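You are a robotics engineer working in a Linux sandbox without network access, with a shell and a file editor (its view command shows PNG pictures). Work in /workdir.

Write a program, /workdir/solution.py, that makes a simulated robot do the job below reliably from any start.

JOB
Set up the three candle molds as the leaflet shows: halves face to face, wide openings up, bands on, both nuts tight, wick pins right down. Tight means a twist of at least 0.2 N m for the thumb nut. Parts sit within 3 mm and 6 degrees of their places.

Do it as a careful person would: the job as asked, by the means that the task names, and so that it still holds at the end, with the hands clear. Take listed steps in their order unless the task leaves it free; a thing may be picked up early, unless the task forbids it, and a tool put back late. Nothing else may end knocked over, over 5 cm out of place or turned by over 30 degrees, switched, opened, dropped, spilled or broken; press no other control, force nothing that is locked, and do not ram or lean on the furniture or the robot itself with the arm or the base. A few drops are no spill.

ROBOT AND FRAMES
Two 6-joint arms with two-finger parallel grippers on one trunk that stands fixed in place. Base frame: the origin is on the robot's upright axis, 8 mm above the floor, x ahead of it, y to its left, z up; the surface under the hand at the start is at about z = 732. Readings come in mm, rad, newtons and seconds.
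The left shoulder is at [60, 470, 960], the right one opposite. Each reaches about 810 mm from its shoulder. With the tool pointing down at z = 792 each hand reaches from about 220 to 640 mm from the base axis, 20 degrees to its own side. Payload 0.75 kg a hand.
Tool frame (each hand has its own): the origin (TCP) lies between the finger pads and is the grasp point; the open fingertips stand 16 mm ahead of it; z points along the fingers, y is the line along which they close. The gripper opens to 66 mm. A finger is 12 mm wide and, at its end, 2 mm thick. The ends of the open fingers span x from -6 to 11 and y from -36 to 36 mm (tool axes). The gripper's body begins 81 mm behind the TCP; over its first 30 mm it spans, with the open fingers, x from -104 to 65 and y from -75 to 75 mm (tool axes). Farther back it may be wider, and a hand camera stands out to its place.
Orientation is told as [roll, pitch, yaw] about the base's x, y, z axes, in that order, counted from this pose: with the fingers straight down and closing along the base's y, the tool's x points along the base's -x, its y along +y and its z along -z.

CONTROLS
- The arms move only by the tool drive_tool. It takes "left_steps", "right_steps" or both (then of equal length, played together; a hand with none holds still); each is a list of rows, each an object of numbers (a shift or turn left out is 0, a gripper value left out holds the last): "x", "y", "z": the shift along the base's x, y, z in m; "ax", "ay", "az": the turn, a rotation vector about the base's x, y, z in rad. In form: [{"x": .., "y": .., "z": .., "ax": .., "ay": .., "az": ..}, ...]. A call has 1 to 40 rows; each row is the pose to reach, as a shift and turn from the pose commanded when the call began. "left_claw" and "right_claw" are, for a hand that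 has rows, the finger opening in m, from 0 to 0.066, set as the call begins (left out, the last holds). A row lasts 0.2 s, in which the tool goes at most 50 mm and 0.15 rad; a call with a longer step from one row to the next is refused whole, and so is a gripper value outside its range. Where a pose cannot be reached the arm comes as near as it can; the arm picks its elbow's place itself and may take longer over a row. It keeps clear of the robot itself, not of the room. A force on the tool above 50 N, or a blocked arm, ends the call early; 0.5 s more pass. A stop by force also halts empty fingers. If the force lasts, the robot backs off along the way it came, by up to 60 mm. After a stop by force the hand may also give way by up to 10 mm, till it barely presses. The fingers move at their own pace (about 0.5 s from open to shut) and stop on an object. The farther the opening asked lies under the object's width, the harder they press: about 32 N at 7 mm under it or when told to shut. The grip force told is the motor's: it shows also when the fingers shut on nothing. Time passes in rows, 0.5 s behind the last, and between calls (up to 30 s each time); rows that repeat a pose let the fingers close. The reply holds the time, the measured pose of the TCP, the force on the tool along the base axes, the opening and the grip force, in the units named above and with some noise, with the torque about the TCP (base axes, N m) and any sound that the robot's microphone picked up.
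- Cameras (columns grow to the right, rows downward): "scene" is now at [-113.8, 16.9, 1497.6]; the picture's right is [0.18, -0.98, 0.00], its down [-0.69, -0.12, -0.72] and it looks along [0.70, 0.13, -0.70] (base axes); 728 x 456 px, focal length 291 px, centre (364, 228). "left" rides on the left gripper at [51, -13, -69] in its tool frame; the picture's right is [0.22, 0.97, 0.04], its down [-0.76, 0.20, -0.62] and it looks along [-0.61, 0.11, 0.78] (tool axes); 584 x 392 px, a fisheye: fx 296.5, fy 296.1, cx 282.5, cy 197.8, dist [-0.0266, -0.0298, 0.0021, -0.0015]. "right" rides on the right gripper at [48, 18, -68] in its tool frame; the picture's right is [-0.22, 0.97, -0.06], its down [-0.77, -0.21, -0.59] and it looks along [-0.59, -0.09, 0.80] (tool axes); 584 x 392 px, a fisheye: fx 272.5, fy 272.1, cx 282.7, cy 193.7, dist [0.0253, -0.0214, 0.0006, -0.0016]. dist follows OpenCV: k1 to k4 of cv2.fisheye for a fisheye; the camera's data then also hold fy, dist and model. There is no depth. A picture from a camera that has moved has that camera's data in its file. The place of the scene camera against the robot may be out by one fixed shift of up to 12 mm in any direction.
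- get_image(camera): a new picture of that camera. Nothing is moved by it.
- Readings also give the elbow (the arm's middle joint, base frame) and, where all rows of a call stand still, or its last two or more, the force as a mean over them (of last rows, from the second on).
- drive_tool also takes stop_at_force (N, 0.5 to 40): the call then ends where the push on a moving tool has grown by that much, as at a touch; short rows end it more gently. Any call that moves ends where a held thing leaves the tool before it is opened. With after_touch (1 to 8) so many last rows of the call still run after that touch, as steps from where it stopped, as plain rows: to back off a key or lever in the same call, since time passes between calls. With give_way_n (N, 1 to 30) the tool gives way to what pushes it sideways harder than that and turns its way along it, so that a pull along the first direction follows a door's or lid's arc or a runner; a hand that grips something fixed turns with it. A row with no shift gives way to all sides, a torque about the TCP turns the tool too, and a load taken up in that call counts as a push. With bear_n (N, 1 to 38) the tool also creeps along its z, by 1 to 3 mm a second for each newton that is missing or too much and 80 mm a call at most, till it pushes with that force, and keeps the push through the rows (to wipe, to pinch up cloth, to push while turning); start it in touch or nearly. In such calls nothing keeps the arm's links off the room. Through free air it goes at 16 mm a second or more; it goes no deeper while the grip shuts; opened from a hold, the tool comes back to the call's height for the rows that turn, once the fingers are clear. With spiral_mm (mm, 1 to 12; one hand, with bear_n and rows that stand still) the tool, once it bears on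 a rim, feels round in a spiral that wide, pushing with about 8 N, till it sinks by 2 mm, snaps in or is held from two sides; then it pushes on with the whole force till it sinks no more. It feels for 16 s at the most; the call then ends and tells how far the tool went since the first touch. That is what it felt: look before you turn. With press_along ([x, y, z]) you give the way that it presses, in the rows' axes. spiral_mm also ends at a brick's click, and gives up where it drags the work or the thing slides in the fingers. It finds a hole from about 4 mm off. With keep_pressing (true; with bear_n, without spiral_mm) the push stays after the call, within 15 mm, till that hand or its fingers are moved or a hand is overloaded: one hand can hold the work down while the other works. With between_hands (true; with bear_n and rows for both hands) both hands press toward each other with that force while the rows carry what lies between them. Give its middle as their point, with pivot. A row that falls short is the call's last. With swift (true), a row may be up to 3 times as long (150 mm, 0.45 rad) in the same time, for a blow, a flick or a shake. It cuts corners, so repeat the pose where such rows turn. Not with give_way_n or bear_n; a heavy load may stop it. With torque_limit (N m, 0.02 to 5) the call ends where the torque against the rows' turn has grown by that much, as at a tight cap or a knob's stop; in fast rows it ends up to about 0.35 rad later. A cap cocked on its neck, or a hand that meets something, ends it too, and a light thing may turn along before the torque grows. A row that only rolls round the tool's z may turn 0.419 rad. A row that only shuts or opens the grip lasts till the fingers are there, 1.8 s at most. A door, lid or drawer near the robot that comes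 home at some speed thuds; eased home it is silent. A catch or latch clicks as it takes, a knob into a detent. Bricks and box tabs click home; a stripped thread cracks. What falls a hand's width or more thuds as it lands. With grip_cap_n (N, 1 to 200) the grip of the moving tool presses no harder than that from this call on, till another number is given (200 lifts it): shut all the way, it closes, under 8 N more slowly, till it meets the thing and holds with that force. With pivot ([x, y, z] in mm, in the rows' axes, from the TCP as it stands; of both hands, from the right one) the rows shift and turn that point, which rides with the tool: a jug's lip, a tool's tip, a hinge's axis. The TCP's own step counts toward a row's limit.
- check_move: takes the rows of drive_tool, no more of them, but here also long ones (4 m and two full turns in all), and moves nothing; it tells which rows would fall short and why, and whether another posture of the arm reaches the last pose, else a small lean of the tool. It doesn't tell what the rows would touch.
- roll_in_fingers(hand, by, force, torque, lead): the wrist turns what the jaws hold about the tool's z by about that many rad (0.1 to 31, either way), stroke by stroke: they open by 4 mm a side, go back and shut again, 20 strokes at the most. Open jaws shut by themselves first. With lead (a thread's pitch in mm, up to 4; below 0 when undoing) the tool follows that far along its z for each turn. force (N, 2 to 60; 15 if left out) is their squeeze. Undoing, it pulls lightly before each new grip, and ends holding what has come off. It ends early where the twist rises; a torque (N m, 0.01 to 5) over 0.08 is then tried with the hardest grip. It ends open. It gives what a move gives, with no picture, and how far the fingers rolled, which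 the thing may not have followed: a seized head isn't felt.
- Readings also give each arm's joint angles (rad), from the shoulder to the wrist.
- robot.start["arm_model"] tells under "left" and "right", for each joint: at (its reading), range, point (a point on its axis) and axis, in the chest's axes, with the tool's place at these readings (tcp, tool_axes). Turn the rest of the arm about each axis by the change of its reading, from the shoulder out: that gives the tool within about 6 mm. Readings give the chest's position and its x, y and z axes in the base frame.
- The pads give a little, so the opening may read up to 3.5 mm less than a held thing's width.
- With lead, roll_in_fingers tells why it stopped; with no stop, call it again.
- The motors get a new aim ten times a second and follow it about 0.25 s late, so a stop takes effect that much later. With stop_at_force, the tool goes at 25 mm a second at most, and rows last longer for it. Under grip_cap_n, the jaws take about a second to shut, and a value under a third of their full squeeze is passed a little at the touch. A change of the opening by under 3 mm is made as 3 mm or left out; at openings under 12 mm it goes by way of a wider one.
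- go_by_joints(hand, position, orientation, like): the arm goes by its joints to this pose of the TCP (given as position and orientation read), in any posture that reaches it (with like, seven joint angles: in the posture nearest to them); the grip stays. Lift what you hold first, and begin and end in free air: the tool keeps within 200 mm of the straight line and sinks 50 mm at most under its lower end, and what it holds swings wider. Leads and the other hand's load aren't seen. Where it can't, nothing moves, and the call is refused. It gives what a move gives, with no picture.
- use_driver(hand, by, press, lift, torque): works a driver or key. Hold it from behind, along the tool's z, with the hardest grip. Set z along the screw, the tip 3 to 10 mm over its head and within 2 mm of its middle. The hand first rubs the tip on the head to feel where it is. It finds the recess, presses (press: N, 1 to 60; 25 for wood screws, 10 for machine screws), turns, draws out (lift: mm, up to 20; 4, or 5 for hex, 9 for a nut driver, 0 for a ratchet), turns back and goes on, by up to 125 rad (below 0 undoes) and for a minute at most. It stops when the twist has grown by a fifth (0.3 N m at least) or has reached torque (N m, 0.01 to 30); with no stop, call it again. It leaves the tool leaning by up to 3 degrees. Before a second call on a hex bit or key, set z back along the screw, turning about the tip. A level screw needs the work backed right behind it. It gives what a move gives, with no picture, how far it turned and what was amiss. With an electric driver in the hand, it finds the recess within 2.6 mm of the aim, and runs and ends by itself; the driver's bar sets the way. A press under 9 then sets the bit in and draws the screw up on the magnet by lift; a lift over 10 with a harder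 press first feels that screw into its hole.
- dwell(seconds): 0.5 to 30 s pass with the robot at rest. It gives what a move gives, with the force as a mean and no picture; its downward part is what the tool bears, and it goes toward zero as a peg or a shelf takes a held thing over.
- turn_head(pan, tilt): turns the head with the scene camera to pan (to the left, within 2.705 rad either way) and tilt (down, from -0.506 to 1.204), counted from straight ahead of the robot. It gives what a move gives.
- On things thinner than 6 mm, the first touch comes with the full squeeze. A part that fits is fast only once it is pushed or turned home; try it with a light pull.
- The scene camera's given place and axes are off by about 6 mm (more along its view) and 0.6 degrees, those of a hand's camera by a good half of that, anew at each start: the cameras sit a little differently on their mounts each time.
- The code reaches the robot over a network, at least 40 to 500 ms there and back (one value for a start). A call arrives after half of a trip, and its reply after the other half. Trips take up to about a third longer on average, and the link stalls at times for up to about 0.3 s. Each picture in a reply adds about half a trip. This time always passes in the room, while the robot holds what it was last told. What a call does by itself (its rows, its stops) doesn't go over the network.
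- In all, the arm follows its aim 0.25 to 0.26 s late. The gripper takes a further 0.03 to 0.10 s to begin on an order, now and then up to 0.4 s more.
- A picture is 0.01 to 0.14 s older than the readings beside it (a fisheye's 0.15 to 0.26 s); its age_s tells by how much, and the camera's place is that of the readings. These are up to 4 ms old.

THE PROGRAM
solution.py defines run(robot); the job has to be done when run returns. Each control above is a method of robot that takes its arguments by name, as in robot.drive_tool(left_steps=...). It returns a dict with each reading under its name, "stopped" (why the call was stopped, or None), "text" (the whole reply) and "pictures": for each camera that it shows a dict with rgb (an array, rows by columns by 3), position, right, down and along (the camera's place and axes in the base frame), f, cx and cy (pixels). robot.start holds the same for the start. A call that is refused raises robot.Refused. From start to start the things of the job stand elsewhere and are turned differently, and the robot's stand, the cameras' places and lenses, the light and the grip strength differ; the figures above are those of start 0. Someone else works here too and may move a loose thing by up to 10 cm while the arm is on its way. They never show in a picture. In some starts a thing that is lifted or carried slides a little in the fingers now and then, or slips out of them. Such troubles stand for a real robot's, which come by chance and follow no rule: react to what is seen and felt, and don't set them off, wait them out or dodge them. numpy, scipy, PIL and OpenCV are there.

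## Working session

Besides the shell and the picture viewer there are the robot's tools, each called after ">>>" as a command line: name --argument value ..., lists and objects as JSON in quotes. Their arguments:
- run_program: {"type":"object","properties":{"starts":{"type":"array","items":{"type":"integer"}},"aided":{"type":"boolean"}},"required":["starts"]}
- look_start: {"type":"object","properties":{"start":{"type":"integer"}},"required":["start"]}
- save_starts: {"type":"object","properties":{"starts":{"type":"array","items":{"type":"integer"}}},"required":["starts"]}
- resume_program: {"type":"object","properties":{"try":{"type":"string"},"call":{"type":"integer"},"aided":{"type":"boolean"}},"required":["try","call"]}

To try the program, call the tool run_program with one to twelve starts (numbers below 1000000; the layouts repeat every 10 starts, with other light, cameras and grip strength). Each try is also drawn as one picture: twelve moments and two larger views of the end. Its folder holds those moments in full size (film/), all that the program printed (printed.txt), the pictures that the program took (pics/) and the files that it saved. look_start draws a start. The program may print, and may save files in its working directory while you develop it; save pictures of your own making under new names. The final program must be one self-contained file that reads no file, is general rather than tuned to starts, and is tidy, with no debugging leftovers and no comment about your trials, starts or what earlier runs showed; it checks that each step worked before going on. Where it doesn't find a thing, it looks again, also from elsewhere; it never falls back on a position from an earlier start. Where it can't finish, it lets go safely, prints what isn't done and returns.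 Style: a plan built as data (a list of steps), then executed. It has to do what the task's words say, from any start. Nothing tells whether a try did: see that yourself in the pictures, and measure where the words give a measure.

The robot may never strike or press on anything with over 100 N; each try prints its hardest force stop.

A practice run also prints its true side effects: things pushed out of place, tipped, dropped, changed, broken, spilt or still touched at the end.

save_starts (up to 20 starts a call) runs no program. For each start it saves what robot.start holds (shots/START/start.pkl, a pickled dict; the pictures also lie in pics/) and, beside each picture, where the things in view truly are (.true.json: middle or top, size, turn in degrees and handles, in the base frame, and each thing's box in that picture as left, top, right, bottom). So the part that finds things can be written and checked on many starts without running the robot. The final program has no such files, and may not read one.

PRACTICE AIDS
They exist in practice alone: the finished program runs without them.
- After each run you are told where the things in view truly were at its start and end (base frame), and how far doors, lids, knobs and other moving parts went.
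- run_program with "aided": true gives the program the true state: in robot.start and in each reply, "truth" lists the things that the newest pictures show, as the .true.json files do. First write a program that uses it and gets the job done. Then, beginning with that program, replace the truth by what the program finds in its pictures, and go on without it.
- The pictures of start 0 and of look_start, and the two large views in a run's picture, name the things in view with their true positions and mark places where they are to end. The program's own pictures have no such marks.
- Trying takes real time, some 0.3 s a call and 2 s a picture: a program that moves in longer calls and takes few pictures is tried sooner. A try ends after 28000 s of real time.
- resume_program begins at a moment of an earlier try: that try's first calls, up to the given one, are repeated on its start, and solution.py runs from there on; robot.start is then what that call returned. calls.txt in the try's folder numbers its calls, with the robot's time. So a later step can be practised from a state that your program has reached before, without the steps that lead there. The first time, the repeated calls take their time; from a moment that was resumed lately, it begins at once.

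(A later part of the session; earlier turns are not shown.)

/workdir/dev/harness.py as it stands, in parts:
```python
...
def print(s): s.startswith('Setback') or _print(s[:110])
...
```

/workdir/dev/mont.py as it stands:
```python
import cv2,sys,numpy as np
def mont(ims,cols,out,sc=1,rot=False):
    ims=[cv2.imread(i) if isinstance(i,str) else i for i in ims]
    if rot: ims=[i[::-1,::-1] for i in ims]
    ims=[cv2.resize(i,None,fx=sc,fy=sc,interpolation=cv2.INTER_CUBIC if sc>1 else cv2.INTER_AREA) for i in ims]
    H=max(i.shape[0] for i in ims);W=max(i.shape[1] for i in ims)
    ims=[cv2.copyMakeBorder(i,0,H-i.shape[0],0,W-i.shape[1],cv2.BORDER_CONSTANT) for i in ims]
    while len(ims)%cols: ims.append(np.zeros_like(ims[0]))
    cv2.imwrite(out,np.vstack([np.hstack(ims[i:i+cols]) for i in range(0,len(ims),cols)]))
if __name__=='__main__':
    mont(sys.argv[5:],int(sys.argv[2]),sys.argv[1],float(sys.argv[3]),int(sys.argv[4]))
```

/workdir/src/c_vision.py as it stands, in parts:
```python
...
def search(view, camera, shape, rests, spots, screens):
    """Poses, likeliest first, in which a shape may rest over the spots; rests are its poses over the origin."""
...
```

```bash
cd /workdir && cat src/d_belief.py src/f_scene.py
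```

```text
# --------------------------------------------------------------------------
# What is known: one Kalman filter over the arms' errors, the cameras and the parts
# --------------------------------------------------------------------------

class Belief:
    """The joint covariance of a changing set of unknowns, six numbers each."""

    def __init__(self):
        self.unknowns, self.cov = [], np.zeros((0, 0))

    def state(self):
        return [unknown.value for unknown in self.unknowns], self.cov.copy()

    def restore(self, state):
        self.cov = state[1].copy()
        for unknown, value in zip(self.unknowns, state[0]):
            unknown.value = value

    def absorb(self, compare, information, gradient=0):
        """Take in an observation; compare() tells how far it lies from the estimate, and its Jacobian."""
        total = np.zeros(len(self.cov))
        for _ in range(3):
            miss, J = compare()
            shared = self.cov @ J.T
            gain = shared @ np.linalg.inv(np.eye(len(J)) + information @ J @ shared)
            step = gain @ (gradient + information @ (miss + J @ total)) - total
            for unknown, part in zip(self.unknowns, step.reshape(-1, 6)):
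                unknown.nudge(part)
            total += step
            if np.abs(step).max() < 1:
                break
        self.cov -= gain @ information @ shared.T
        self.cov = (self.cov + self.cov.T) / 2


class Unknown:
    def __init__(self, belief, value, cov):
        self.belief, self.value = belief, value
        belief.unknowns.append(self)
        belief.cov = block_diag(belief.cov, cov)

    def span(self):
        start = 6 * self.belief.unknowns.index(self)
        return slice(start, start + 6)

    def own(self):
        return np.eye(6, len(self.belief.cov), self.span().start)

    def nudge(self, step):
        self.value = self.value + step

    def loosen(self, noise):
        self.belief.cov[self.span(), self.span()] += noise

    def renew(self, J, noise=0):
        """From now on this unknown's error is J times the errors so far, plus noise."""
        cov, span = self.belief.cov, self.span()
        shared = J @ cov
        cov[span], cov[:, span] = shared, shared.T
        cov[span, span] = shared @ J.T + noise

    def forget(self):
        self.belief.cov = np.delete(np.delete(self.belief.cov, self.span(), 0), self.span(), 1)
        self.belief.unknowns.remove(self)


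class Frame(Unknown):
    """An uncertain pose in its parent's frame, or in the robot's base frame if it has no parent."""

    def __init__(self, belief, parent, T, cov):
        super().__init__(belief, T, cov)
        self.parent = parent

    def nudge(self, step):
        self.value = self.value @ exp(step)

    def pose(self):
        return self.value if self.parent is None else self.parent.pose() @ self.value

    def jacobian(self):
        return self.own() + (0 if self.parent is None else adjoint(inverse(self.value)) @ self.parent.jacobian())

    def seen_from(self, other):
        """The pose in another frame, and its Jacobian."""
        if other is None:
            return self.pose(), self.jacobian()
        T = inverse(other.pose()) @ self.pose()
        return T, self.jacobian() - adjoint(inverse(T)) @ other.jacobian()

    def attach(self, parent):
        self.value, J = self.seen_from(parent)
        self.parent = parent
        self.renew(J)


class Kit(Unknown):
    """What all parts share: their scale and the height of the table."""

    def __init__(self, belief):
        super().__init__(belief, np.array([1.0, TABLE_ROUGHLY, 0, 0, 0, 0]), np.diag([0.05, 12, 0, 0, 0, 0]) ** 2)
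        self.shapes, self.shapes_scale = {}, 0

    scale = property(lambda self: self.value[0])
    table = property(lambda self: self.value[1])

    def shape(self, name):
        if abs(self.scale - self.shapes_scale) > 1e-4:
            self.shapes, self.shapes_scale = {}, self.scale
        if name not in self.shapes:
            self.shapes[name] = KINDS[name].shape.scaled(self.shapes_scale)
        return self.shapes[name]


class Part(Frame):
    """One part; trust rises with each close picture that shows it where it is thought to be, and falls otherwise.

    lead is by how much the way it is thought to be turned has fitted better than any other.
    """

    trust, lead, fallen, seat, width = 0, 0.0, False, None, None

    def __init__(self, kit, name, T, fallen=False):
        super().__init__(kit.belief, None, T, np.eye(6))
        self.kit, self.name, self.fallen = kit, name, fallen
        self.rest_at(T, 40, 30, fallen)

    shape = property(lambda self: self.kit.shape(self.name))
    upright = property(lambda self: self.pose()[2, 2] > 0.9)

    def rest_at(self, T, mm, degrees, fallen=False):
        """Take it as resting on the table, about at T."""
        self.value = T
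        self.renew(np.outer(np.r_[T[2, :3], 0, 0, 0], self.kit.own()[1]),
                   resting_cov(self.kit, self.name, T, mm, degrees, fallen))

    def middle(self):
        return apply(self.pose(), self.shape.middle)

    def solids(self):
        T = self.pose()
        return [solid.placed(T) for solid in self.shape.solids]

    def cloud(self, T=None):
        """Balls (x, y, z, radius) along its edges, where it is or at another pose."""
        return balls(apply(self.pose() if T is None else T, self.shape.points), np.abs(self.shape.radius))

    def relabel(self, R):
        """Take it as turned by R about its middle."""
        swap = turned(np.eye(4), rotvec(R), self.shape.middle)
        self.value = self.value @ swap
        self.renew(adjoint(inverse(swap)) @ self.own())

    def unseat(self):
        self.seat = None
        self.attach(None)

    def slip(self, mm, degrees):
        """Allow for its having slid and turned between the fingers that hold it."""
        A = adjoint(inverse(self.value) @ pose(TIP / 2))
        self.loosen(A @ spread(mm * np.array((1, 0.3, 1)), degrees * np.array((0.3, 1, 0.3))) @ A.T)

    def shake(self, mm, degrees, about=None):
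        """Allow for its having moved by about that much along and about the base frame's axes."""
        A = adjoint(inverse(self.pose()) @ pose(self.middle() if about is None else about))
        self.loosen(A @ spread(mm, degrees) @ A.T)


def resting_cov(kit, name, T, mm, degrees, fallen=False):
    """How far a part that rests about at T may lie from there; one that fell may lean on something."""
    lean, raised = (12, 20) if fallen else (KINDS[name].lean, KINDS[name].raised)
    A = adjoint(inverse(T) @ pose(apply(T, kit.shape(name).middle * (1, 1, name != "base"))))
    return A @ spread((mm, mm, raised), (lean, lean, degrees)) @ A.T
# --------------------------------------------------------------------------
# Keeping track of the parts
# --------------------------------------------------------------------------

CELL, TABLE_SIDE = 8, 650
GRID = np.stack(np.meshgrid(np.arange(200, 830, CELL), np.arange(-720, 860, CELL), 0.0, indexing="ij"), -1)[:, :, 0]
WORK_AREA = GRID.reshape(-1, 3)
NUDGE = (1, 1, 0.3), (0.3, 0.3, 3)
REDNESS = {BLACK: (-1, 0.07), WHITE: (-1, 0.07), BROWN: (0.15, 1)}


class Scene:
    """The arms, the cameras and the parts as the pictures so far tell them."""

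    def __init__(self, start):
        self.belief = Belief()
        self.kit = Kit(self.belief)
        self.arms = [Arm(self.belief, start, side) for side in HANDS]
        self.parts, self.lost, self.mirages, self.middle = [], [], [], 60

    def loose(self, name=None):
        return [part for part in self.parts if name in (None, part.name) and part.parent is None]

    def held(self, arm):
        return next((part for part in self.parts if part.parent is arm), None)

    def seated(self, name=None):
        return [part for part in self.parts if part.seat and name in (None, part.name)]

    def missing(self, name):
        """Whether parts of this kind are still to be found for certain."""
        sure = [part for part in self.parts if part.name == name and (part.trust > 1 or part.parent)]
        return len(sure) < KINDS[name].count

    def drop(self, part):
        for child in self.parts:
            if child.parent is part:
                child.attach(None)
        self.lost.append((part.name, part.middle()))
        self.parts.remove(part)
        part.forget()

    def screens(self, camera, but=None):
        to_camera = inverse(camera.pose())
        screens = [solid.placed(to_camera) for arm in self.arms
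                   for solid in arm.solids()[:len(FINGERS) if camera is arm.camera else None]]
        screens.append(SLAB.placed(to_camera))
        for part in self.parts:
            if part is not but and part.trust > 0:
                T = to_camera @ part.pose()
                screens += [solid.placed(T) for solid in part.shape.solids]
        return screens

    def expect(self, part, camera):
        """A part's pose in the camera frame, its Jacobian, and the covariance to search within."""
        T, J = part.seen_from(camera)
        J = J + np.outer(np.r_[inverse(T)[:3, 3], 0, 0, 0] / self.kit.scale, self.kit.own()[0])
        return T, J, 1.5 * J @ self.belief.cov @ J.T + 9 * self.fit_error(part, T)

    @staticmethod
    def fit_error(part, T):
        """The error that a fitted pose has however clear its edges are."""
        ray = inverse(T)[:3, 3] - part.shape.middle
        error = spread(0.0008 * norm(ray), 0.12 * norm(ray) / norm(part.shape.high - part.shape.low))
        error[:3, :3] += 0.004 ** 2 * np.outer(ray, ray)
        A = adjoint(pose(part.shape.middle))
        return A @ error @ A.T

    def learn(self, part, camera, fit):
        scale = self.kit.scale
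        soften = np.linalg.inv(3 * np.eye(6) + fit.information @ self.fit_error(part, fit.T))

        def compare():
            T, J, _ = self.expect(part, camera)
            return log(inverse(T) @ pose(fit.T[:3, 3] * self.kit.scale / scale, fit.T[:3, :3])), J

        self.belief.absorb(compare, soften @ fit.information, soften @ fit.gradient)

    def fit_in_turn(self, view, camera, parts, focus):
        """Fit the parts one by one, learning from each; gives the fits of those that are in plain sight."""
        fits = {}
        for part in parts:
            T, _, cov = self.expect(part, camera)
            fit = match(view, part.shape, T, cov, self.screens(camera, part), 60 * (part is focus))
            if fit.extent > 25 and fit.share > 0.12:
                fits[part] = fit
                if fit.good():
                    self.learn(part, camera, fit)
        return fits

    def fit_landmarks(self, view, camera, parts, focus):
        """The long parts can be taken for one another, so unless all of them fit, each gets its turn to be first.

        An arm's first picture counts only if two of them bear it out.
        """
        known = sum(KINDS[part.name].count == 1 for part in self.parts)
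        needed = 0.65 * min(known, 2) if camera.parent and not camera.parent.calibrated() else 0
        before, outcomes = self.belief.state(), []
        for first in range(max(len(parts), 1)):
            self.belief.restore(before)
            fits = self.fit_in_turn(view, camera, parts[first:] + parts[:first], focus)
            merits = [fit.merit() for fit in fits.values() if fit.good()]
            outcomes.append((sum(merits), self.belief.state(), fits))
            if len(merits) in (0, len(fits)):
                break
        _, state, fits = max(outcomes + [(needed, before, None)], key=lambda outcome: outcome[0])
        self.belief.restore(state)
        return fits

    def follow(self, view, camera, focus=None):
        """Correct the known parts by a picture; gives the fits of those that it should show."""
        shown = [part for part in sorted(self.parts, key=lambda part: -part.trust)
                 if view.shows(apply(part.seen_from(camera)[0], part.shape.points)).any()]
        landmarks = [part for part in shown if KINDS[part.name].count == 1]
        for part in shown:
            if part.parent is None:
                part.shake(*((0.1, 0.05) if part is focus or part in landmarks else NUDGE))
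        fits = self.fit_landmarks(view, camera, landmarks, focus)
        if fits is None:
            return {}
        fits.update(self.fit_in_turn(view, camera, [part for part in shown if part not in landmarks], focus))
        for part, fit in fits.items():
            if fit.good():
                part.trust = min(3, part.trust + (fit.share > 0.5 and fit.score > NEW_SCORE and bool(camera.parent)))
            elif fit.share > 0.6 and fit.extent > 60 and part.parent is None and part.name != "base":
                part.trust = max(-1, part.trust - 1)
        for part in self.loose():
            surplus = len(self.seated(part.name)) == KINDS[part.name].count or part.trust < 2 and not self.missing(part.name)
            if part is not focus and (part.trust < 0 or surplus):
                self.drop(part)
        return fits

    def overlaps(self, shape, T, but=None):
        """Whether a shape at T would reach deep into a part that is known for certain."""
        points = apply(T, np.vstack([np.linspace(solid.centre, solid.corners, 5).reshape(-1, 3) for solid in shape.solids]))
        return any(solid.distance(points).min() < -5 for part in self.parts
                   if part is not but and part.trust > 1 and part.name != "base" for solid in part.solids())

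    def try_turns(self, part, view, camera):
        """Fit a part turned in other ways too, and keep the best; how far it was ahead in earlier pictures counts."""
        def alike(T0, T1):
            return norm(log(inverse(T0) @ T1)[3:]) < 0.7

        screens, fallen, options = self.screens(camera, part), not part.upright, []
        for R in KINDS[part.name].twins:
            T = part.pose() @ turned(np.eye(4), rotvec(R), part.shape.middle)
            fit = match(view, part.shape, inverse(camera.pose()) @ T, resting_cov(self.kit, part.name, T, 4, 10, fallen),
                        screens, 30 * (np.abs(R).max(0).min() > 0.99))
            T = camera.pose() @ fit.T
            options.append((fit.merit() + 0.1 * fit.share + part.lead * alike(T, part.pose())
                            + (0.005 if part.fallen else 0.03) * T[2, 2] - self.overlaps(part.shape, T, part), fit, R))
        merit, fit, R = max(options, key=lambda option: option[0])
        lead = merit - max((other[0] for other in options if not alike(other[1].T, fit.T)), default=0)
        note('  turns', part.name, fit.score, 'by', int(norm(rotvec(R)) / DEG) * int(R[2, 2] + 1e-3 * np.sign(R[2, 2])), 'lead', lead, 'up', (camera.pose() @ fit.T)[2, 2])  # DEV
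        if fit.good():
            part.lead = min(lead, CLEAR_LEAD)
            part.relabel(R)
            part.loosen(resting_cov(self.kit, part.name, part.pose(), 4, 10, fallen))
            self.learn(part, camera, fit)
        return fit

    def plausible(self, view, camera, name, fit):
        """Whether a fit may be a part that isn't known yet: on the table, by itself, and of the right colour."""
        shape = self.kit.shape(name)
        ray = unit(apply(fit.T, shape.mark))
        x, y, _ = place = apply(camera.pose() @ fit.T, shape.middle)
        others = [apply(part.seen_from(camera)[0], shape.mark) for part in self.parts if part.name == name]
        inside = apply(fit.T, np.hstack([np.linspace(solid.centre, solid.corners, 6)[:-1] for solid in shape.solids]))
        least, most = REDNESS.get(shape.look, (-1, 1))
        redness = np.median(view.sample(view.tones, view.project(inside))[..., 0]) - np.median(view.tones[..., 0])
        return (WORK_AREA[0, 0] - 20 < x < WORK_AREA[-1, 0] + 20 and abs(y - self.middle) < TABLE_SIDE
                and all(norm(np.cross(other, ray)) > 20 for other in others)
                and sum(norm(place - mirage) < 25 for mirage in self.mirages) < 2
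                and least < redness < most and not self.overlaps(shape, camera.pose() @ fit.T))

    def discover(self, view, camera, name, spots=WORK_AREA, fallen=False):
        """Add the parts of that name that the picture shows and that aren't known yet."""
        kind, found = KINDS[name], {}
        shape = self.kit.shape(name)
        rests = [shape.resting(rot(yaw * DEG * Z) @ R, (self.kit.table + kind.raised / 2) * Z)
                 for R in kind.rests[:None if fallen else 1]
                 for yaw in (kind.yaws[:1] if name in ("pin", "nut") and abs(R[2, 2]) > 0.9 else kind.yaws)]
        screens = self.screens(camera)
        fits, tried = [], np.zeros((0, 3))
        for T in search(view, camera.pose(), shape, rests, spots, screens):
            middle = apply(T, shape.middle)
            if len(tried) < (600 if fallen else 60) and (norm(tried - middle, axis=1) < 25).sum() < 6 + 10 * fallen:
                tried = np.vstack([tried, middle])
                guess = inverse(camera.pose()) @ T
                cov = resting_cov(self.kit, name, T, 8, kind.yaws.step + 1, fallen)
                ray = inverse(guess)[:3, 3] - shape.middle
                depth = self.belief.cov[1, 1] + fallen * 20 ** 2
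                cov[:3, :3] += np.outer(ray, ray) * (self.belief.cov[0, 0] + depth / (ray @ ray))
                near = in_the_way(screens, apply(guess, shape.points))
                fits.append((Fit(view, shape, guess, cov, near, reach=5 + 3 * fallen), T))
        for fit, T in sorted(fits, key=lambda pair: -pair[0].merit() - 0.1 * pair[0].share - 0.02 * pair[1][2, 2]):
            if (fit.merit() > NEW_SCORE and fit.share > 0.6 and len(found) < kind.count
                    and self.plausible(view, camera, name, fit)):
                part = Part(self.kit, name, T, fallen)
                part.trust = 1
                self.parts.append(part)
                self.learn(part, camera, fit)
                found[part] = fit
                note('  found', name, part.middle(), fit.score, 'up', part.pose()[2, :3])  # DEV
        return found
```

```bash
cd /workdir && grep -h "width .* of [23]\.[0-9]" runs/*/trace.txt | head; awk '$1>=840 && $1<=935' runs/026_start16/trace.txt | cut -c1-170; sed -n 1,275p src/c_vision.py | grep -n "def good" -A14; grep -n "SCORE" src/c_vision.py | head -3
```

```text
468 1399s   width 2.10 of 3.02
840 2423s SETBACK the pin has slipped out
844 2434s   look left *base:0.90/1
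847 2451s   look right *base:0.94/1
849 2457s   look left
849 2457s   found pin [689.0 262.9 751.5] 0.97 up [-0.0 1.0 0.0]
849 2457s   found pin [693.5 693.6 758.7] 0.99 up [-0.0 1.0 0.1]
849 2457s ===== 21 push the left wick pin right down cpu 228
851 2470s   look left *pin:0.90/1
851 2470s   turns pin 0.92 by 0 lead 1.04 up 1.00
851 2470s pick pin [639.6 418.6 823.7] left rating 0.60 lean 30.00 width 15.08 camera below
853 2478s   look left base:0.80/0 *pin:0.88/1
856 2484s   reach miss [2.9 -1.0 3.8] attempt 1 [-1.6 0.4 2.6 -1.1 -3.3 -1.6]
858 2487s   width 13.40 of 15.08
859 2489s ===== holding cpu 231
860 2489s   look left base:0.78/0 *pin:0.78/2
861 2489s   look left base:0.77/0 *pin:0.78/0
863 2495s   look left *pin:0.73/3
864 2495s   look left *pin:0.76/2
864 2495s   doubt 5.08 [-1.0 0.1] at [-1.7 23.8 134.2]
866 2502s   look right *pin:0.37/0
866 2502s   doubt 5.08 [-1.0 0.1] at [-1.9 23.6 134.2]
868 2505s   look right *pin:0.93/32
873 2516s   settled [0.9 -1.7 127.7] attempt 1
874 2518s   sink [-0.0 -0.0 115.7]
875 2520s   sink [0.0 -1.5 103.6]
876 2522s   sink [0.2 -1.8 91.7]
877 2524s   sink [0.8 0.7 89.2]
882 2531s   settled [0.5 -0.0 126.5] attempt 2
883 2533s   sink [-0.2 1.0 116.5]
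884 2535s   sink [-0.5 0.5 103.5]
885 2537s   sink [0.2 1.3 92.2]
886 2539s   sink [0.5 1.6 88.9]
887 2541s   sink [0.7 2.8 88.4]
889 2544s   look left *pin:0.71/1
890 2544s   look left *pin:0.75/6
890 2544s   doubt 3.79 [-1.0 -0.2] at [-3.8 8.1 132.6]
892 2552s   look right *pin:0.46/0
892 2552s   doubt 3.79 [-1.0 -0.2] at [-3.8 8.1 132.7]
894 2555s   look right *pin:0.50/0
897 2565s   settled [0.4 0.8 127.2] attempt 3
898 2567s   sink [0.4 -0.2 116.1]
899 2569s   sink [-0.1 0.6 103.7]
900 2571s   sink [0.2 -0.2 91.7]
901 2573s   sink [0.5 -1.3 80.5]
902 2574s   sink [1.0 -2.0 69.0]
903 2576s   sink [0.9 -2.9 57.2]
904 2578s   sink [1.5 -3.9 46.6]
905 2580s   sink [2.3 -5.0 35.7]
906 2582s   sink [2.9 -6.5 24.7]
907 2584s   sink [3.8 -9.2 14.6]
908 2585s   sink [5.1 -11.0 5.0]
909 2587s   sink [5.0 -12.2 2.8]
910 2589s   home [5.1 -11.8 2.8]
913 2593s   look left *pin:0.15/0
915 2601s   look left base:0.68/0 *pin:0.83/41
917 2605s   look left base:0.96/1 *pin:0.24/4 pin:0.54/1 half:0.40/0
917 2605s SETBACK the pin doesn't sit right
921 2612s   look left *base:0.89/1 pin:0.53/29
925 2631s   look right *base:0.92/0 band:0.52/1
925 2631s ===== 21 push the left wick pin right down cpu 238
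928 2649s   look left base:0.90/0 *pin:0.88/34
928 2649s   turns pin 0.86 by 0 lead 0.79 up 0.98
930 2653s   look left base:0.91/0 half:0.44/1 *pin:0.17/3
930 2653s   turns pin 0.56 by 0 lead 0.66 up 0.99
932 2659s   look left base:0.90/0 half:0.41/4 half:0.54/0 *pin:0.91/35
932 2659s   turns pin 0.56 by 0 lead 0.63 up 1.00
932 2659s   lost pin [244.5 103.2 831.5]
934 2664s   look left base:0.82/0
934 2664s   found pin [235.3 82.0 805.9] 0.93 up [-0.0 -0.2 1.0]
189:    def good(self):
190-        return self.merit() > KEEP_SCORE and self.surprise < 30
191-
192-
193-def peaks(scores, least):
194-    """The shifts (right, down) at which a square map of scores has peaks, best first, with their scores."""
195-    rows, cols = np.nonzero((scores == ndimage.maximum_filter(scores, 5)) & (scores > least))
196-    return [(np.array([cols[i], rows[i]]) - len(scores) // 2, scores[rows[i], cols[i]])
197-            for i in np.argsort(-scores[rows, cols])]
198-
199-
200-def match(view, shape, prior, cov, screens, restarts=0):
201-    """The best fit within what the covariance allows: from shifts across the picture, then from random poses."""
202-    screens = in_the_way(screens, apply(prior, shape.points))
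203-    outline = Outline(view, shape, prior, screens)
11:KEEP_SCORE, NEW_SCORE, CLEAR_SCORE, CLEAR_LEAD = 0.55, 0.68, 0.8, 0.05
190:        return self.merit() > KEEP_SCORE and self.surprise < 30
```

```bash
cd /workdir && R=runs/026_start16; python3 dev/mont.py /tmp/a.jpg 3 0.55 0 $R/o0864.jpg $R/o0866.jpg $R/o0868.jpg $R/o0890.jpg $R/o0892.jpg $R/o0894.jpg; sed -n 95,235p src/c_vision.py
```

```text
        first, second = (sight * shape.first).sum(1), (sight * shape.second).sum(1)
        points = apply(T, local)
        keep = np.flatnonzero(curved | (np.maximum(first, second) > 0.03))
        keep = keep[~hidden(points[keep], [solid.placed(T) for solid in shape.solids], -0.3)]
        facing = len(keep)
        keep = keep[view.shows(points[keep])]
        keep = keep[~hidden(points[keep], screens, 0.6, 3.0)]
        self.count, self.share = len(keep), len(keep) / max(facing, 1)
        self.local, points, looks = local[keep], points[keep], shape.looks[keep]
        self.border = (curved | (np.minimum(first, second) < 0.03))[keep] | (looks == HOLLOW)
        self.looks = np.where(self.border, looks, PLAIN)
        self.pixels = view.project(points)
        slide = np.stack([view.project(points + 0.01 * axis) - self.pixels for axis in T[:3, :3].T], -1) / 0.01
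        along = np.einsum("nij,nj->ni", slide, shape.along[keep])
        outward = np.where(curved[:, None], side * shape.radius[:, None],
                           np.where(((first > second) | (shape.looks == HOLLOW))[:, None], shape.second, shape.first))
        self.normals = unit(along[:, ::-1] * (1, -1))
        across = np.einsum("ni,nij->nj", self.normals, slide)
        flip = np.where((across * outward[keep]).sum(1) < 0, -1.0, 1.0)[:, None]
        self.normals, across = self.normals * flip, across * flip
        self.jacobian = np.c_[across, np.cross(self.local, across)]
        self.flow = np.concatenate([slide, np.cross(self.local[:, None], slide)], -1)
        self.length = np.minimum(norm(along, axis=1) * shape.length[keep], 10)
        self.weight = self.length * np.where(self.border & (looks != STEEL), 1, 0.35)

    def scores(self, view, span):
        """How well the outline lies on edges when shifted by up to span pixels down and right."""
        directions = np.rint(heading(self.normals.T) * DIRECTIONS / (2 * np.pi)).astype(int) % DIRECTIONS
        corners = np.rint(self.pixels).astype(int) + 2 * WIDEST_SHIFT - span
        total = np.zeros((2 * span + 1, 2 * span + 1), np.uint16)
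        picks = np.searchsorted(np.cumsum(self.weight), (np.arange(80) + 0.5) / 80 * self.weight.sum())
        for (col, row), look, direction in zip(corners[picks].tolist(), self.looks[picks], directions[picks]):
            total += view.response(look, direction)[row:row + len(total), col:col + len(total)]
        return total / (255.0 * len(picks))

    def edges(self, view, reach):
        """The likeliest edges across each point: their offsets (pixels) and their quality."""
        offsets = np.arange(-reach - 3, reach + 4)
        line = self.pixels[:, None] + offsets[:, None] * self.normals[:, None]
        beside = (self.normals[:, ::-1] * (1, -1) * np.minimum(self.length / 3, 2)[:, None])[:, None]
        rgb = sum(view.sample(view.rgb, line + k * beside) for k in (-1, 0, 1)) / 3
        slope = norm(rgb[:, 3:-1] - rgb[:, 1:-3], axis=2)
        before, here, after = slope[:, :-2], slope[:, 1:-1], slope[:, 2:]
        mix, level, full = np.split(CUES[self.looks], (3, 4), axis=1)
        tone = np.einsum("nkc,nc->nk", view.sample(view.tones, line), mix)
        inner, outer = tone[:, 1:-5], tone[:, 5:-1]
        cue = ramp(inner, level - 0.1, level + 0.02) * (0.1 + 0.9 * ramp(inner - outer, 0, full))
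        quality = ramp(here, 2.5, 12) * np.where(mix.any(1)[:, None], cue, 1) * ((here >= before) & (here > after))
        best = np.argsort(-quality * (1 + here / (here + 40)), axis=1)[:, :4]
        exact = offsets[3:-3] + 0.5 * (after - before) / np.maximum(2 * here - before - after, 1e-6)
        return np.take_along_axis(np.clip(exact, -99, 99), best, 1), np.take_along_axis(quality, best, 1)


class Fit:
    """A shape's pose in the camera frame, refined from a guess by pulling its outline onto edges.

    score is the share of the outline that lies on fitting edges, extent the outline's length in pixels,
    share how much of it is in plain sight, and information the inverse covariance from the picture alone.
    """

    def __init__(self, view, shape, prior, cov, screens, start=None, reach=6):
        self.T = prior if start is None else start
        self.score = self.extent = self.share = self.surprise = 0.0
        stiffness = block_diag(np.linalg.inv(cov), 1 / 0.25 ** 2)
        for width, blurs in ((reach + 3, np.geomspace(reach / 1.6, 1.2, 6)), (4, (1.5, 1.2, 1)), (3, (0.9, 0.8, 0.8))):
            outline = Outline(view, shape, self.T, screens)
            if outline.count < 8:
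                return
            offsets, quality = outline.edges(view, width)
            J = np.c_[outline.jacobian, outline.border]
            strayed = np.r_[log(inverse(prior) @ self.T), 0]
            step = np.zeros(7)
            for blur in blurs:
                pull = quality * np.exp(-0.5 * ((offsets - (J @ step)[:, None]) / blur) ** 2)
                sharp = pull ** 2 + 1e-12
                target = (sharp * offsets).sum(1) / sharp.sum(1)
                found = pull.max(1)
                weight = outline.weight * found / (found + 0.25) / 2.0
                normal, right = (J.T * weight) @ J, (J.T * weight) @ target
                step = np.linalg.solve(normal + stiffness, right - stiffness @ strayed)
            self.T = self.T @ exp(step)
        right = right - normal @ step - stiffness[6] * step[6]
        through = normal[:6, 6] / (normal[6, 6] + stiffness[6, 6])
        self.information = normal[:6, :6] - np.outer(through, normal[6, :6])
        self.gradient = right[:6] - through * right[6]
        self.extent, self.share = outline.weight.sum(), outline.share
        self.score = outline.weight @ np.minimum(1.3 * found, 1) / self.extent
        strayed = log(inverse(prior) @ self.T)
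        self.surprise = strayed @ stiffness[:6, :6] @ strayed
        self.outline, self.found = outline, found  # DEV

    def merit(self):
        return self.score - 0.004 * self.surprise

    def good(self):
        return self.merit() > KEEP_SCORE and self.surprise < 30


def peaks(scores, least):
    """The shifts (right, down) at which a square map of scores has peaks, best first, with their scores."""
    rows, cols = np.nonzero((scores == ndimage.maximum_filter(scores, 5)) & (scores > least))
    return [(np.array([cols[i], rows[i]]) - len(scores) // 2, scores[rows[i], cols[i]])
            for i in np.argsort(-scores[rows, cols])]


def match(view, shape, prior, cov, screens, restarts=0):
    """The best fit within what the covariance allows: from shifts across the picture, then from random poses."""
    screens = in_the_way(screens, apply(prior, shape.points))
    outline = Outline(view, shape, prior, screens)
    if outline.count < 8:
        return Fit(view, shape, prior, cov, screens)
    flow = outline.flow.mean(0)
    wander = flow @ cov @ flow.T + 0.25 * np.eye(2)
    gain = cov @ flow.T @ np.linalg.inv(wander)
    left = np.einsum("ni,ij,nj->n", outline.jacobian, cov - gain @ flow @ cov, outline.jacobian)
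    reach = int(np.clip(2 + 1.5 * np.sqrt(left.mean()), 3, 12))
    span = int(min(3.5 * np.sqrt(wander.diagonal().max()), WIDEST_SHIFT))
    starts = [prior]
    if span > 3:
        shifts = np.stack(np.meshgrid(*[np.arange(-span, span + 1)] * 2), -1)
        scores = outline.scores(view, span) - 0.004 * (shifts @ np.linalg.inv(wander) * shifts).sum(-1)
        starts = [prior @ exp(gain @ shift) for shift, _ in peaks(scores, scores.max() - 0.1 - span / 1000)[:4 + span // 10]]
    best = max((Fit(view, shape, prior, cov, screens, start, reach) for start in starts), key=Fit.merit)
    for number, step in enumerate(chance.multivariate_normal(np.zeros(6), cov, restarts, check_valid="ignore")):
        if best.score > 0.95 - 0.3 * number / restarts:
            break
        start, width = (prior @ exp(step * (number > 0)), reach) if number % 2 == 0 else (best.T @ exp(step / 5), 3)
        best = max(best, Fit(view, shape, prior, cov, screens, start, width if number else 3), key=Fit.merit)
    return best


def search(view, camera, shape, rests, spots, screens):
    """Poses, likeliest first, in which a shape may rest over the spots; rests are its poses over the origin."""
    to_camera, guesses = inverse(camera), []
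    mix, level = CUES[shape.look, :3], CUES[shape.look, 3]
    coloured = ndimage.maximum_filter(view.tones @ mix > level, 21 if shape.look == BROWN else 5)
    cell = 36 if view.lens is None else 56
    for rest in rests:
        points = apply(to_camera, spots + apply(rest, shape.mark))
        seen = np.flatnonzero(view.shows(points))
        pixels = np.rint(view.project(points[seen])).astype(int)
```

View /tmp/a.jpg

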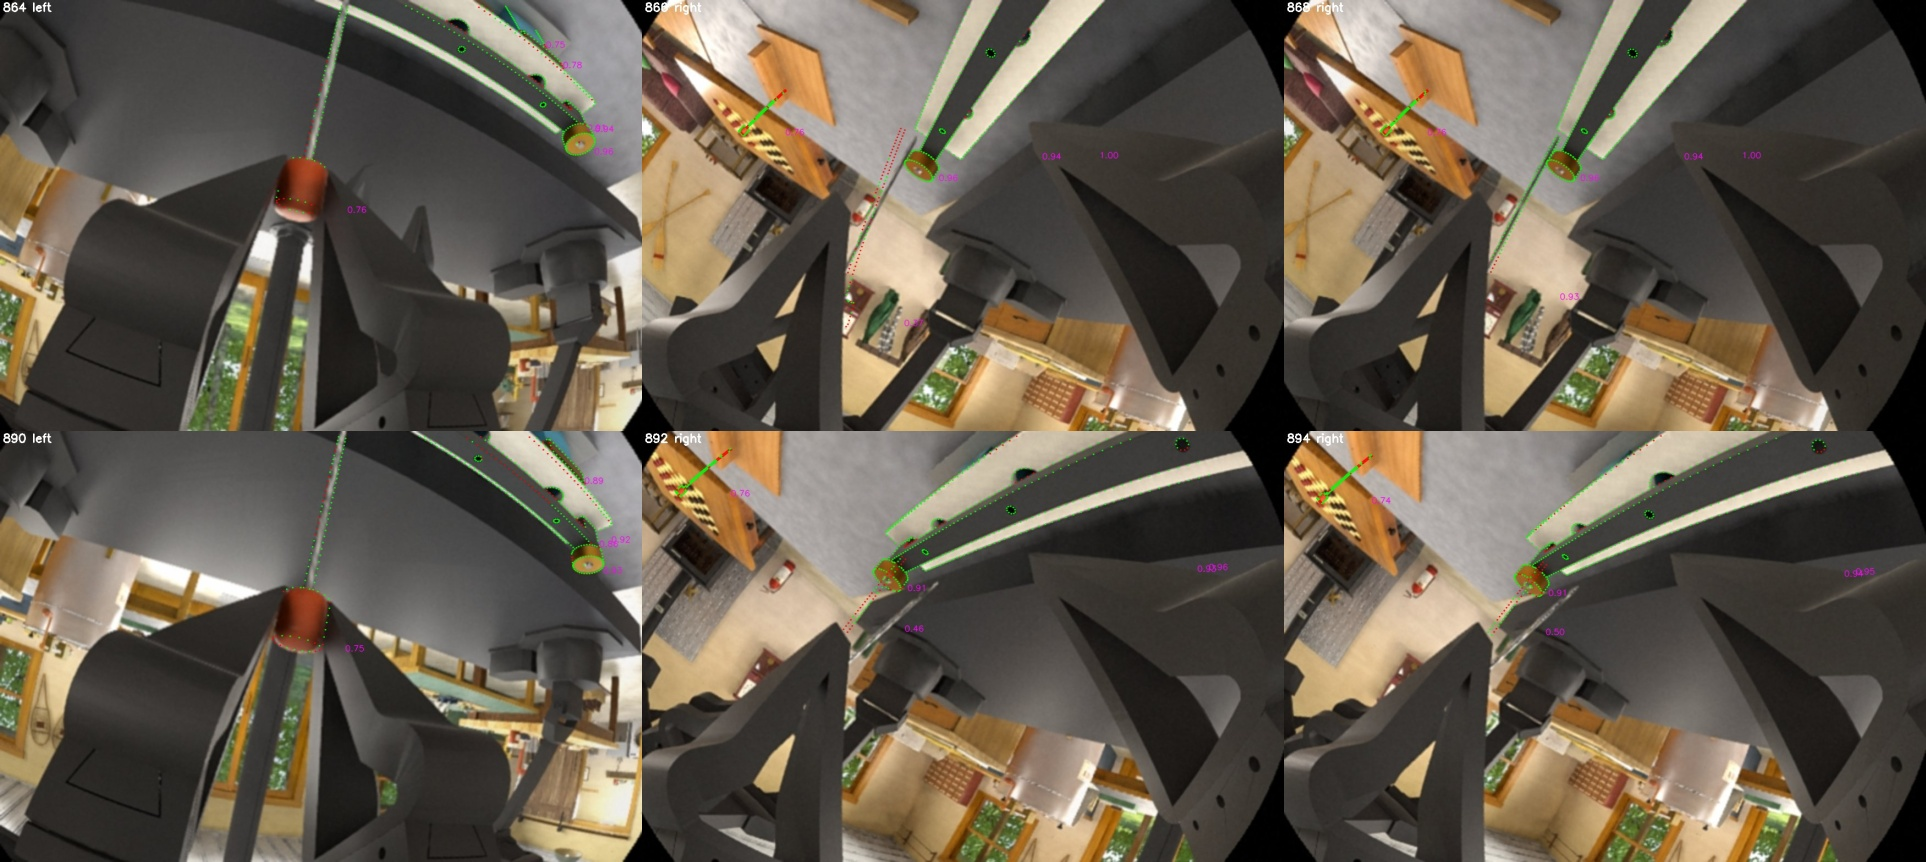

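```bash
cd /workdir && cat > /tmp/t2.py <<'E'
import glob,re,numpy as np,collections
S=collections.defaultdict(list); D=collections.defaultdict(list)
for f in sorted(glob.glob('runs/02[0-9]_*/trace.txt')):
    cur=None; dev=0
    for l in open(f):
        m=re.search(r'===== (\d+) ',l)
        if m: i=int(m[1]); cur='rear' if i<5 else 'front' if i<8 else 'band' if i<11 else 'plate' if i==11 else 'bridge' if i==12 else 'nut' if i<21 else 'pin'
        if 'settled' in l: dev=0
        if ' doubt ' in l: D[cur].append(float(l.split()[3]))
        if '  sink' in l:
            v=np.array(re.search(r'\[(.*)\]',l)[1].split(),float).reshape(-1,3).mean(0); v[1]+=7*(cur=='rear'); dev=max(dev,np.hypot(*v[:2]))
        if '  home' in l: S[cur].append(round(dev,1))
for k in S: print(k,len(S[k]),[float(x) for x in sorted(S[k])[-12:]],'doubts',np.percentile(D[k],[10,50,90,100]).round(1))
E
python3 /tmp/t2.py; cat dev/sub.py
```

```text
nut 16 [0.4, 0.4, 0.5, 0.6, 0.8, 0.8, 0.8, 0.9, 0.9, 1.1, 1.4, 1.7] doubts [0.5 0.6 0.7 1. ]
rear 33 [1.6, 1.8, 1.9, 1.9, 2.0, 2.3, 2.7, 3.0, 3.0, 3.2, 4.5, 6.8] doubts [0.4 0.6 0.7 1.5]
front 29 [1.1, 1.1, 1.1, 1.2, 1.3, 1.3, 1.5, 1.9, 1.9, 2.1, 2.3, 2.8] doubts [0.5 0.6 1.  2.9]
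band 20 [1.3, 1.3, 1.4, 1.4, 1.6, 1.7, 1.7, 2.2, 2.4, 2.7, 3.0, 3.4] doubts [0.3 0.4 0.6 0.8]
plate 6 [0.4, 0.5, 1.3, 1.4, 1.6, 1.7] doubts [0.8 1.4 1.5 1.5]
bridge 4 [0.3, 0.9, 1.0, 1.2] doubts [0.7 0.9 1.2 1.7]
pin 11 [0.8, 1.2, 1.5, 1.6, 1.6, 1.6, 1.8, 1.9, 1.9, 2.5, 13.2] doubts [0.7 3.4 5.5 7.4]
import os; os.chdir('/workdir')
def sub(f,a,b,n=1):
    import glob
    f=glob.glob(f'src/{f}_*.py')[0] if len(f)==1 else f
    s=open(f).read(); assert a in s,(f,a); open(f,'w').write(s.replace(a,b,n))
def between(f,a,b,new):
    import glob
    f=glob.glob(f'src/{f}_*.py')[0] if len(f)==1 else f
    s=open(f).read(); i=s.index(a); j=s.index(b,i+1) if b else len(s); open(f,'w').write(s[:i]+new+s[j:])
```

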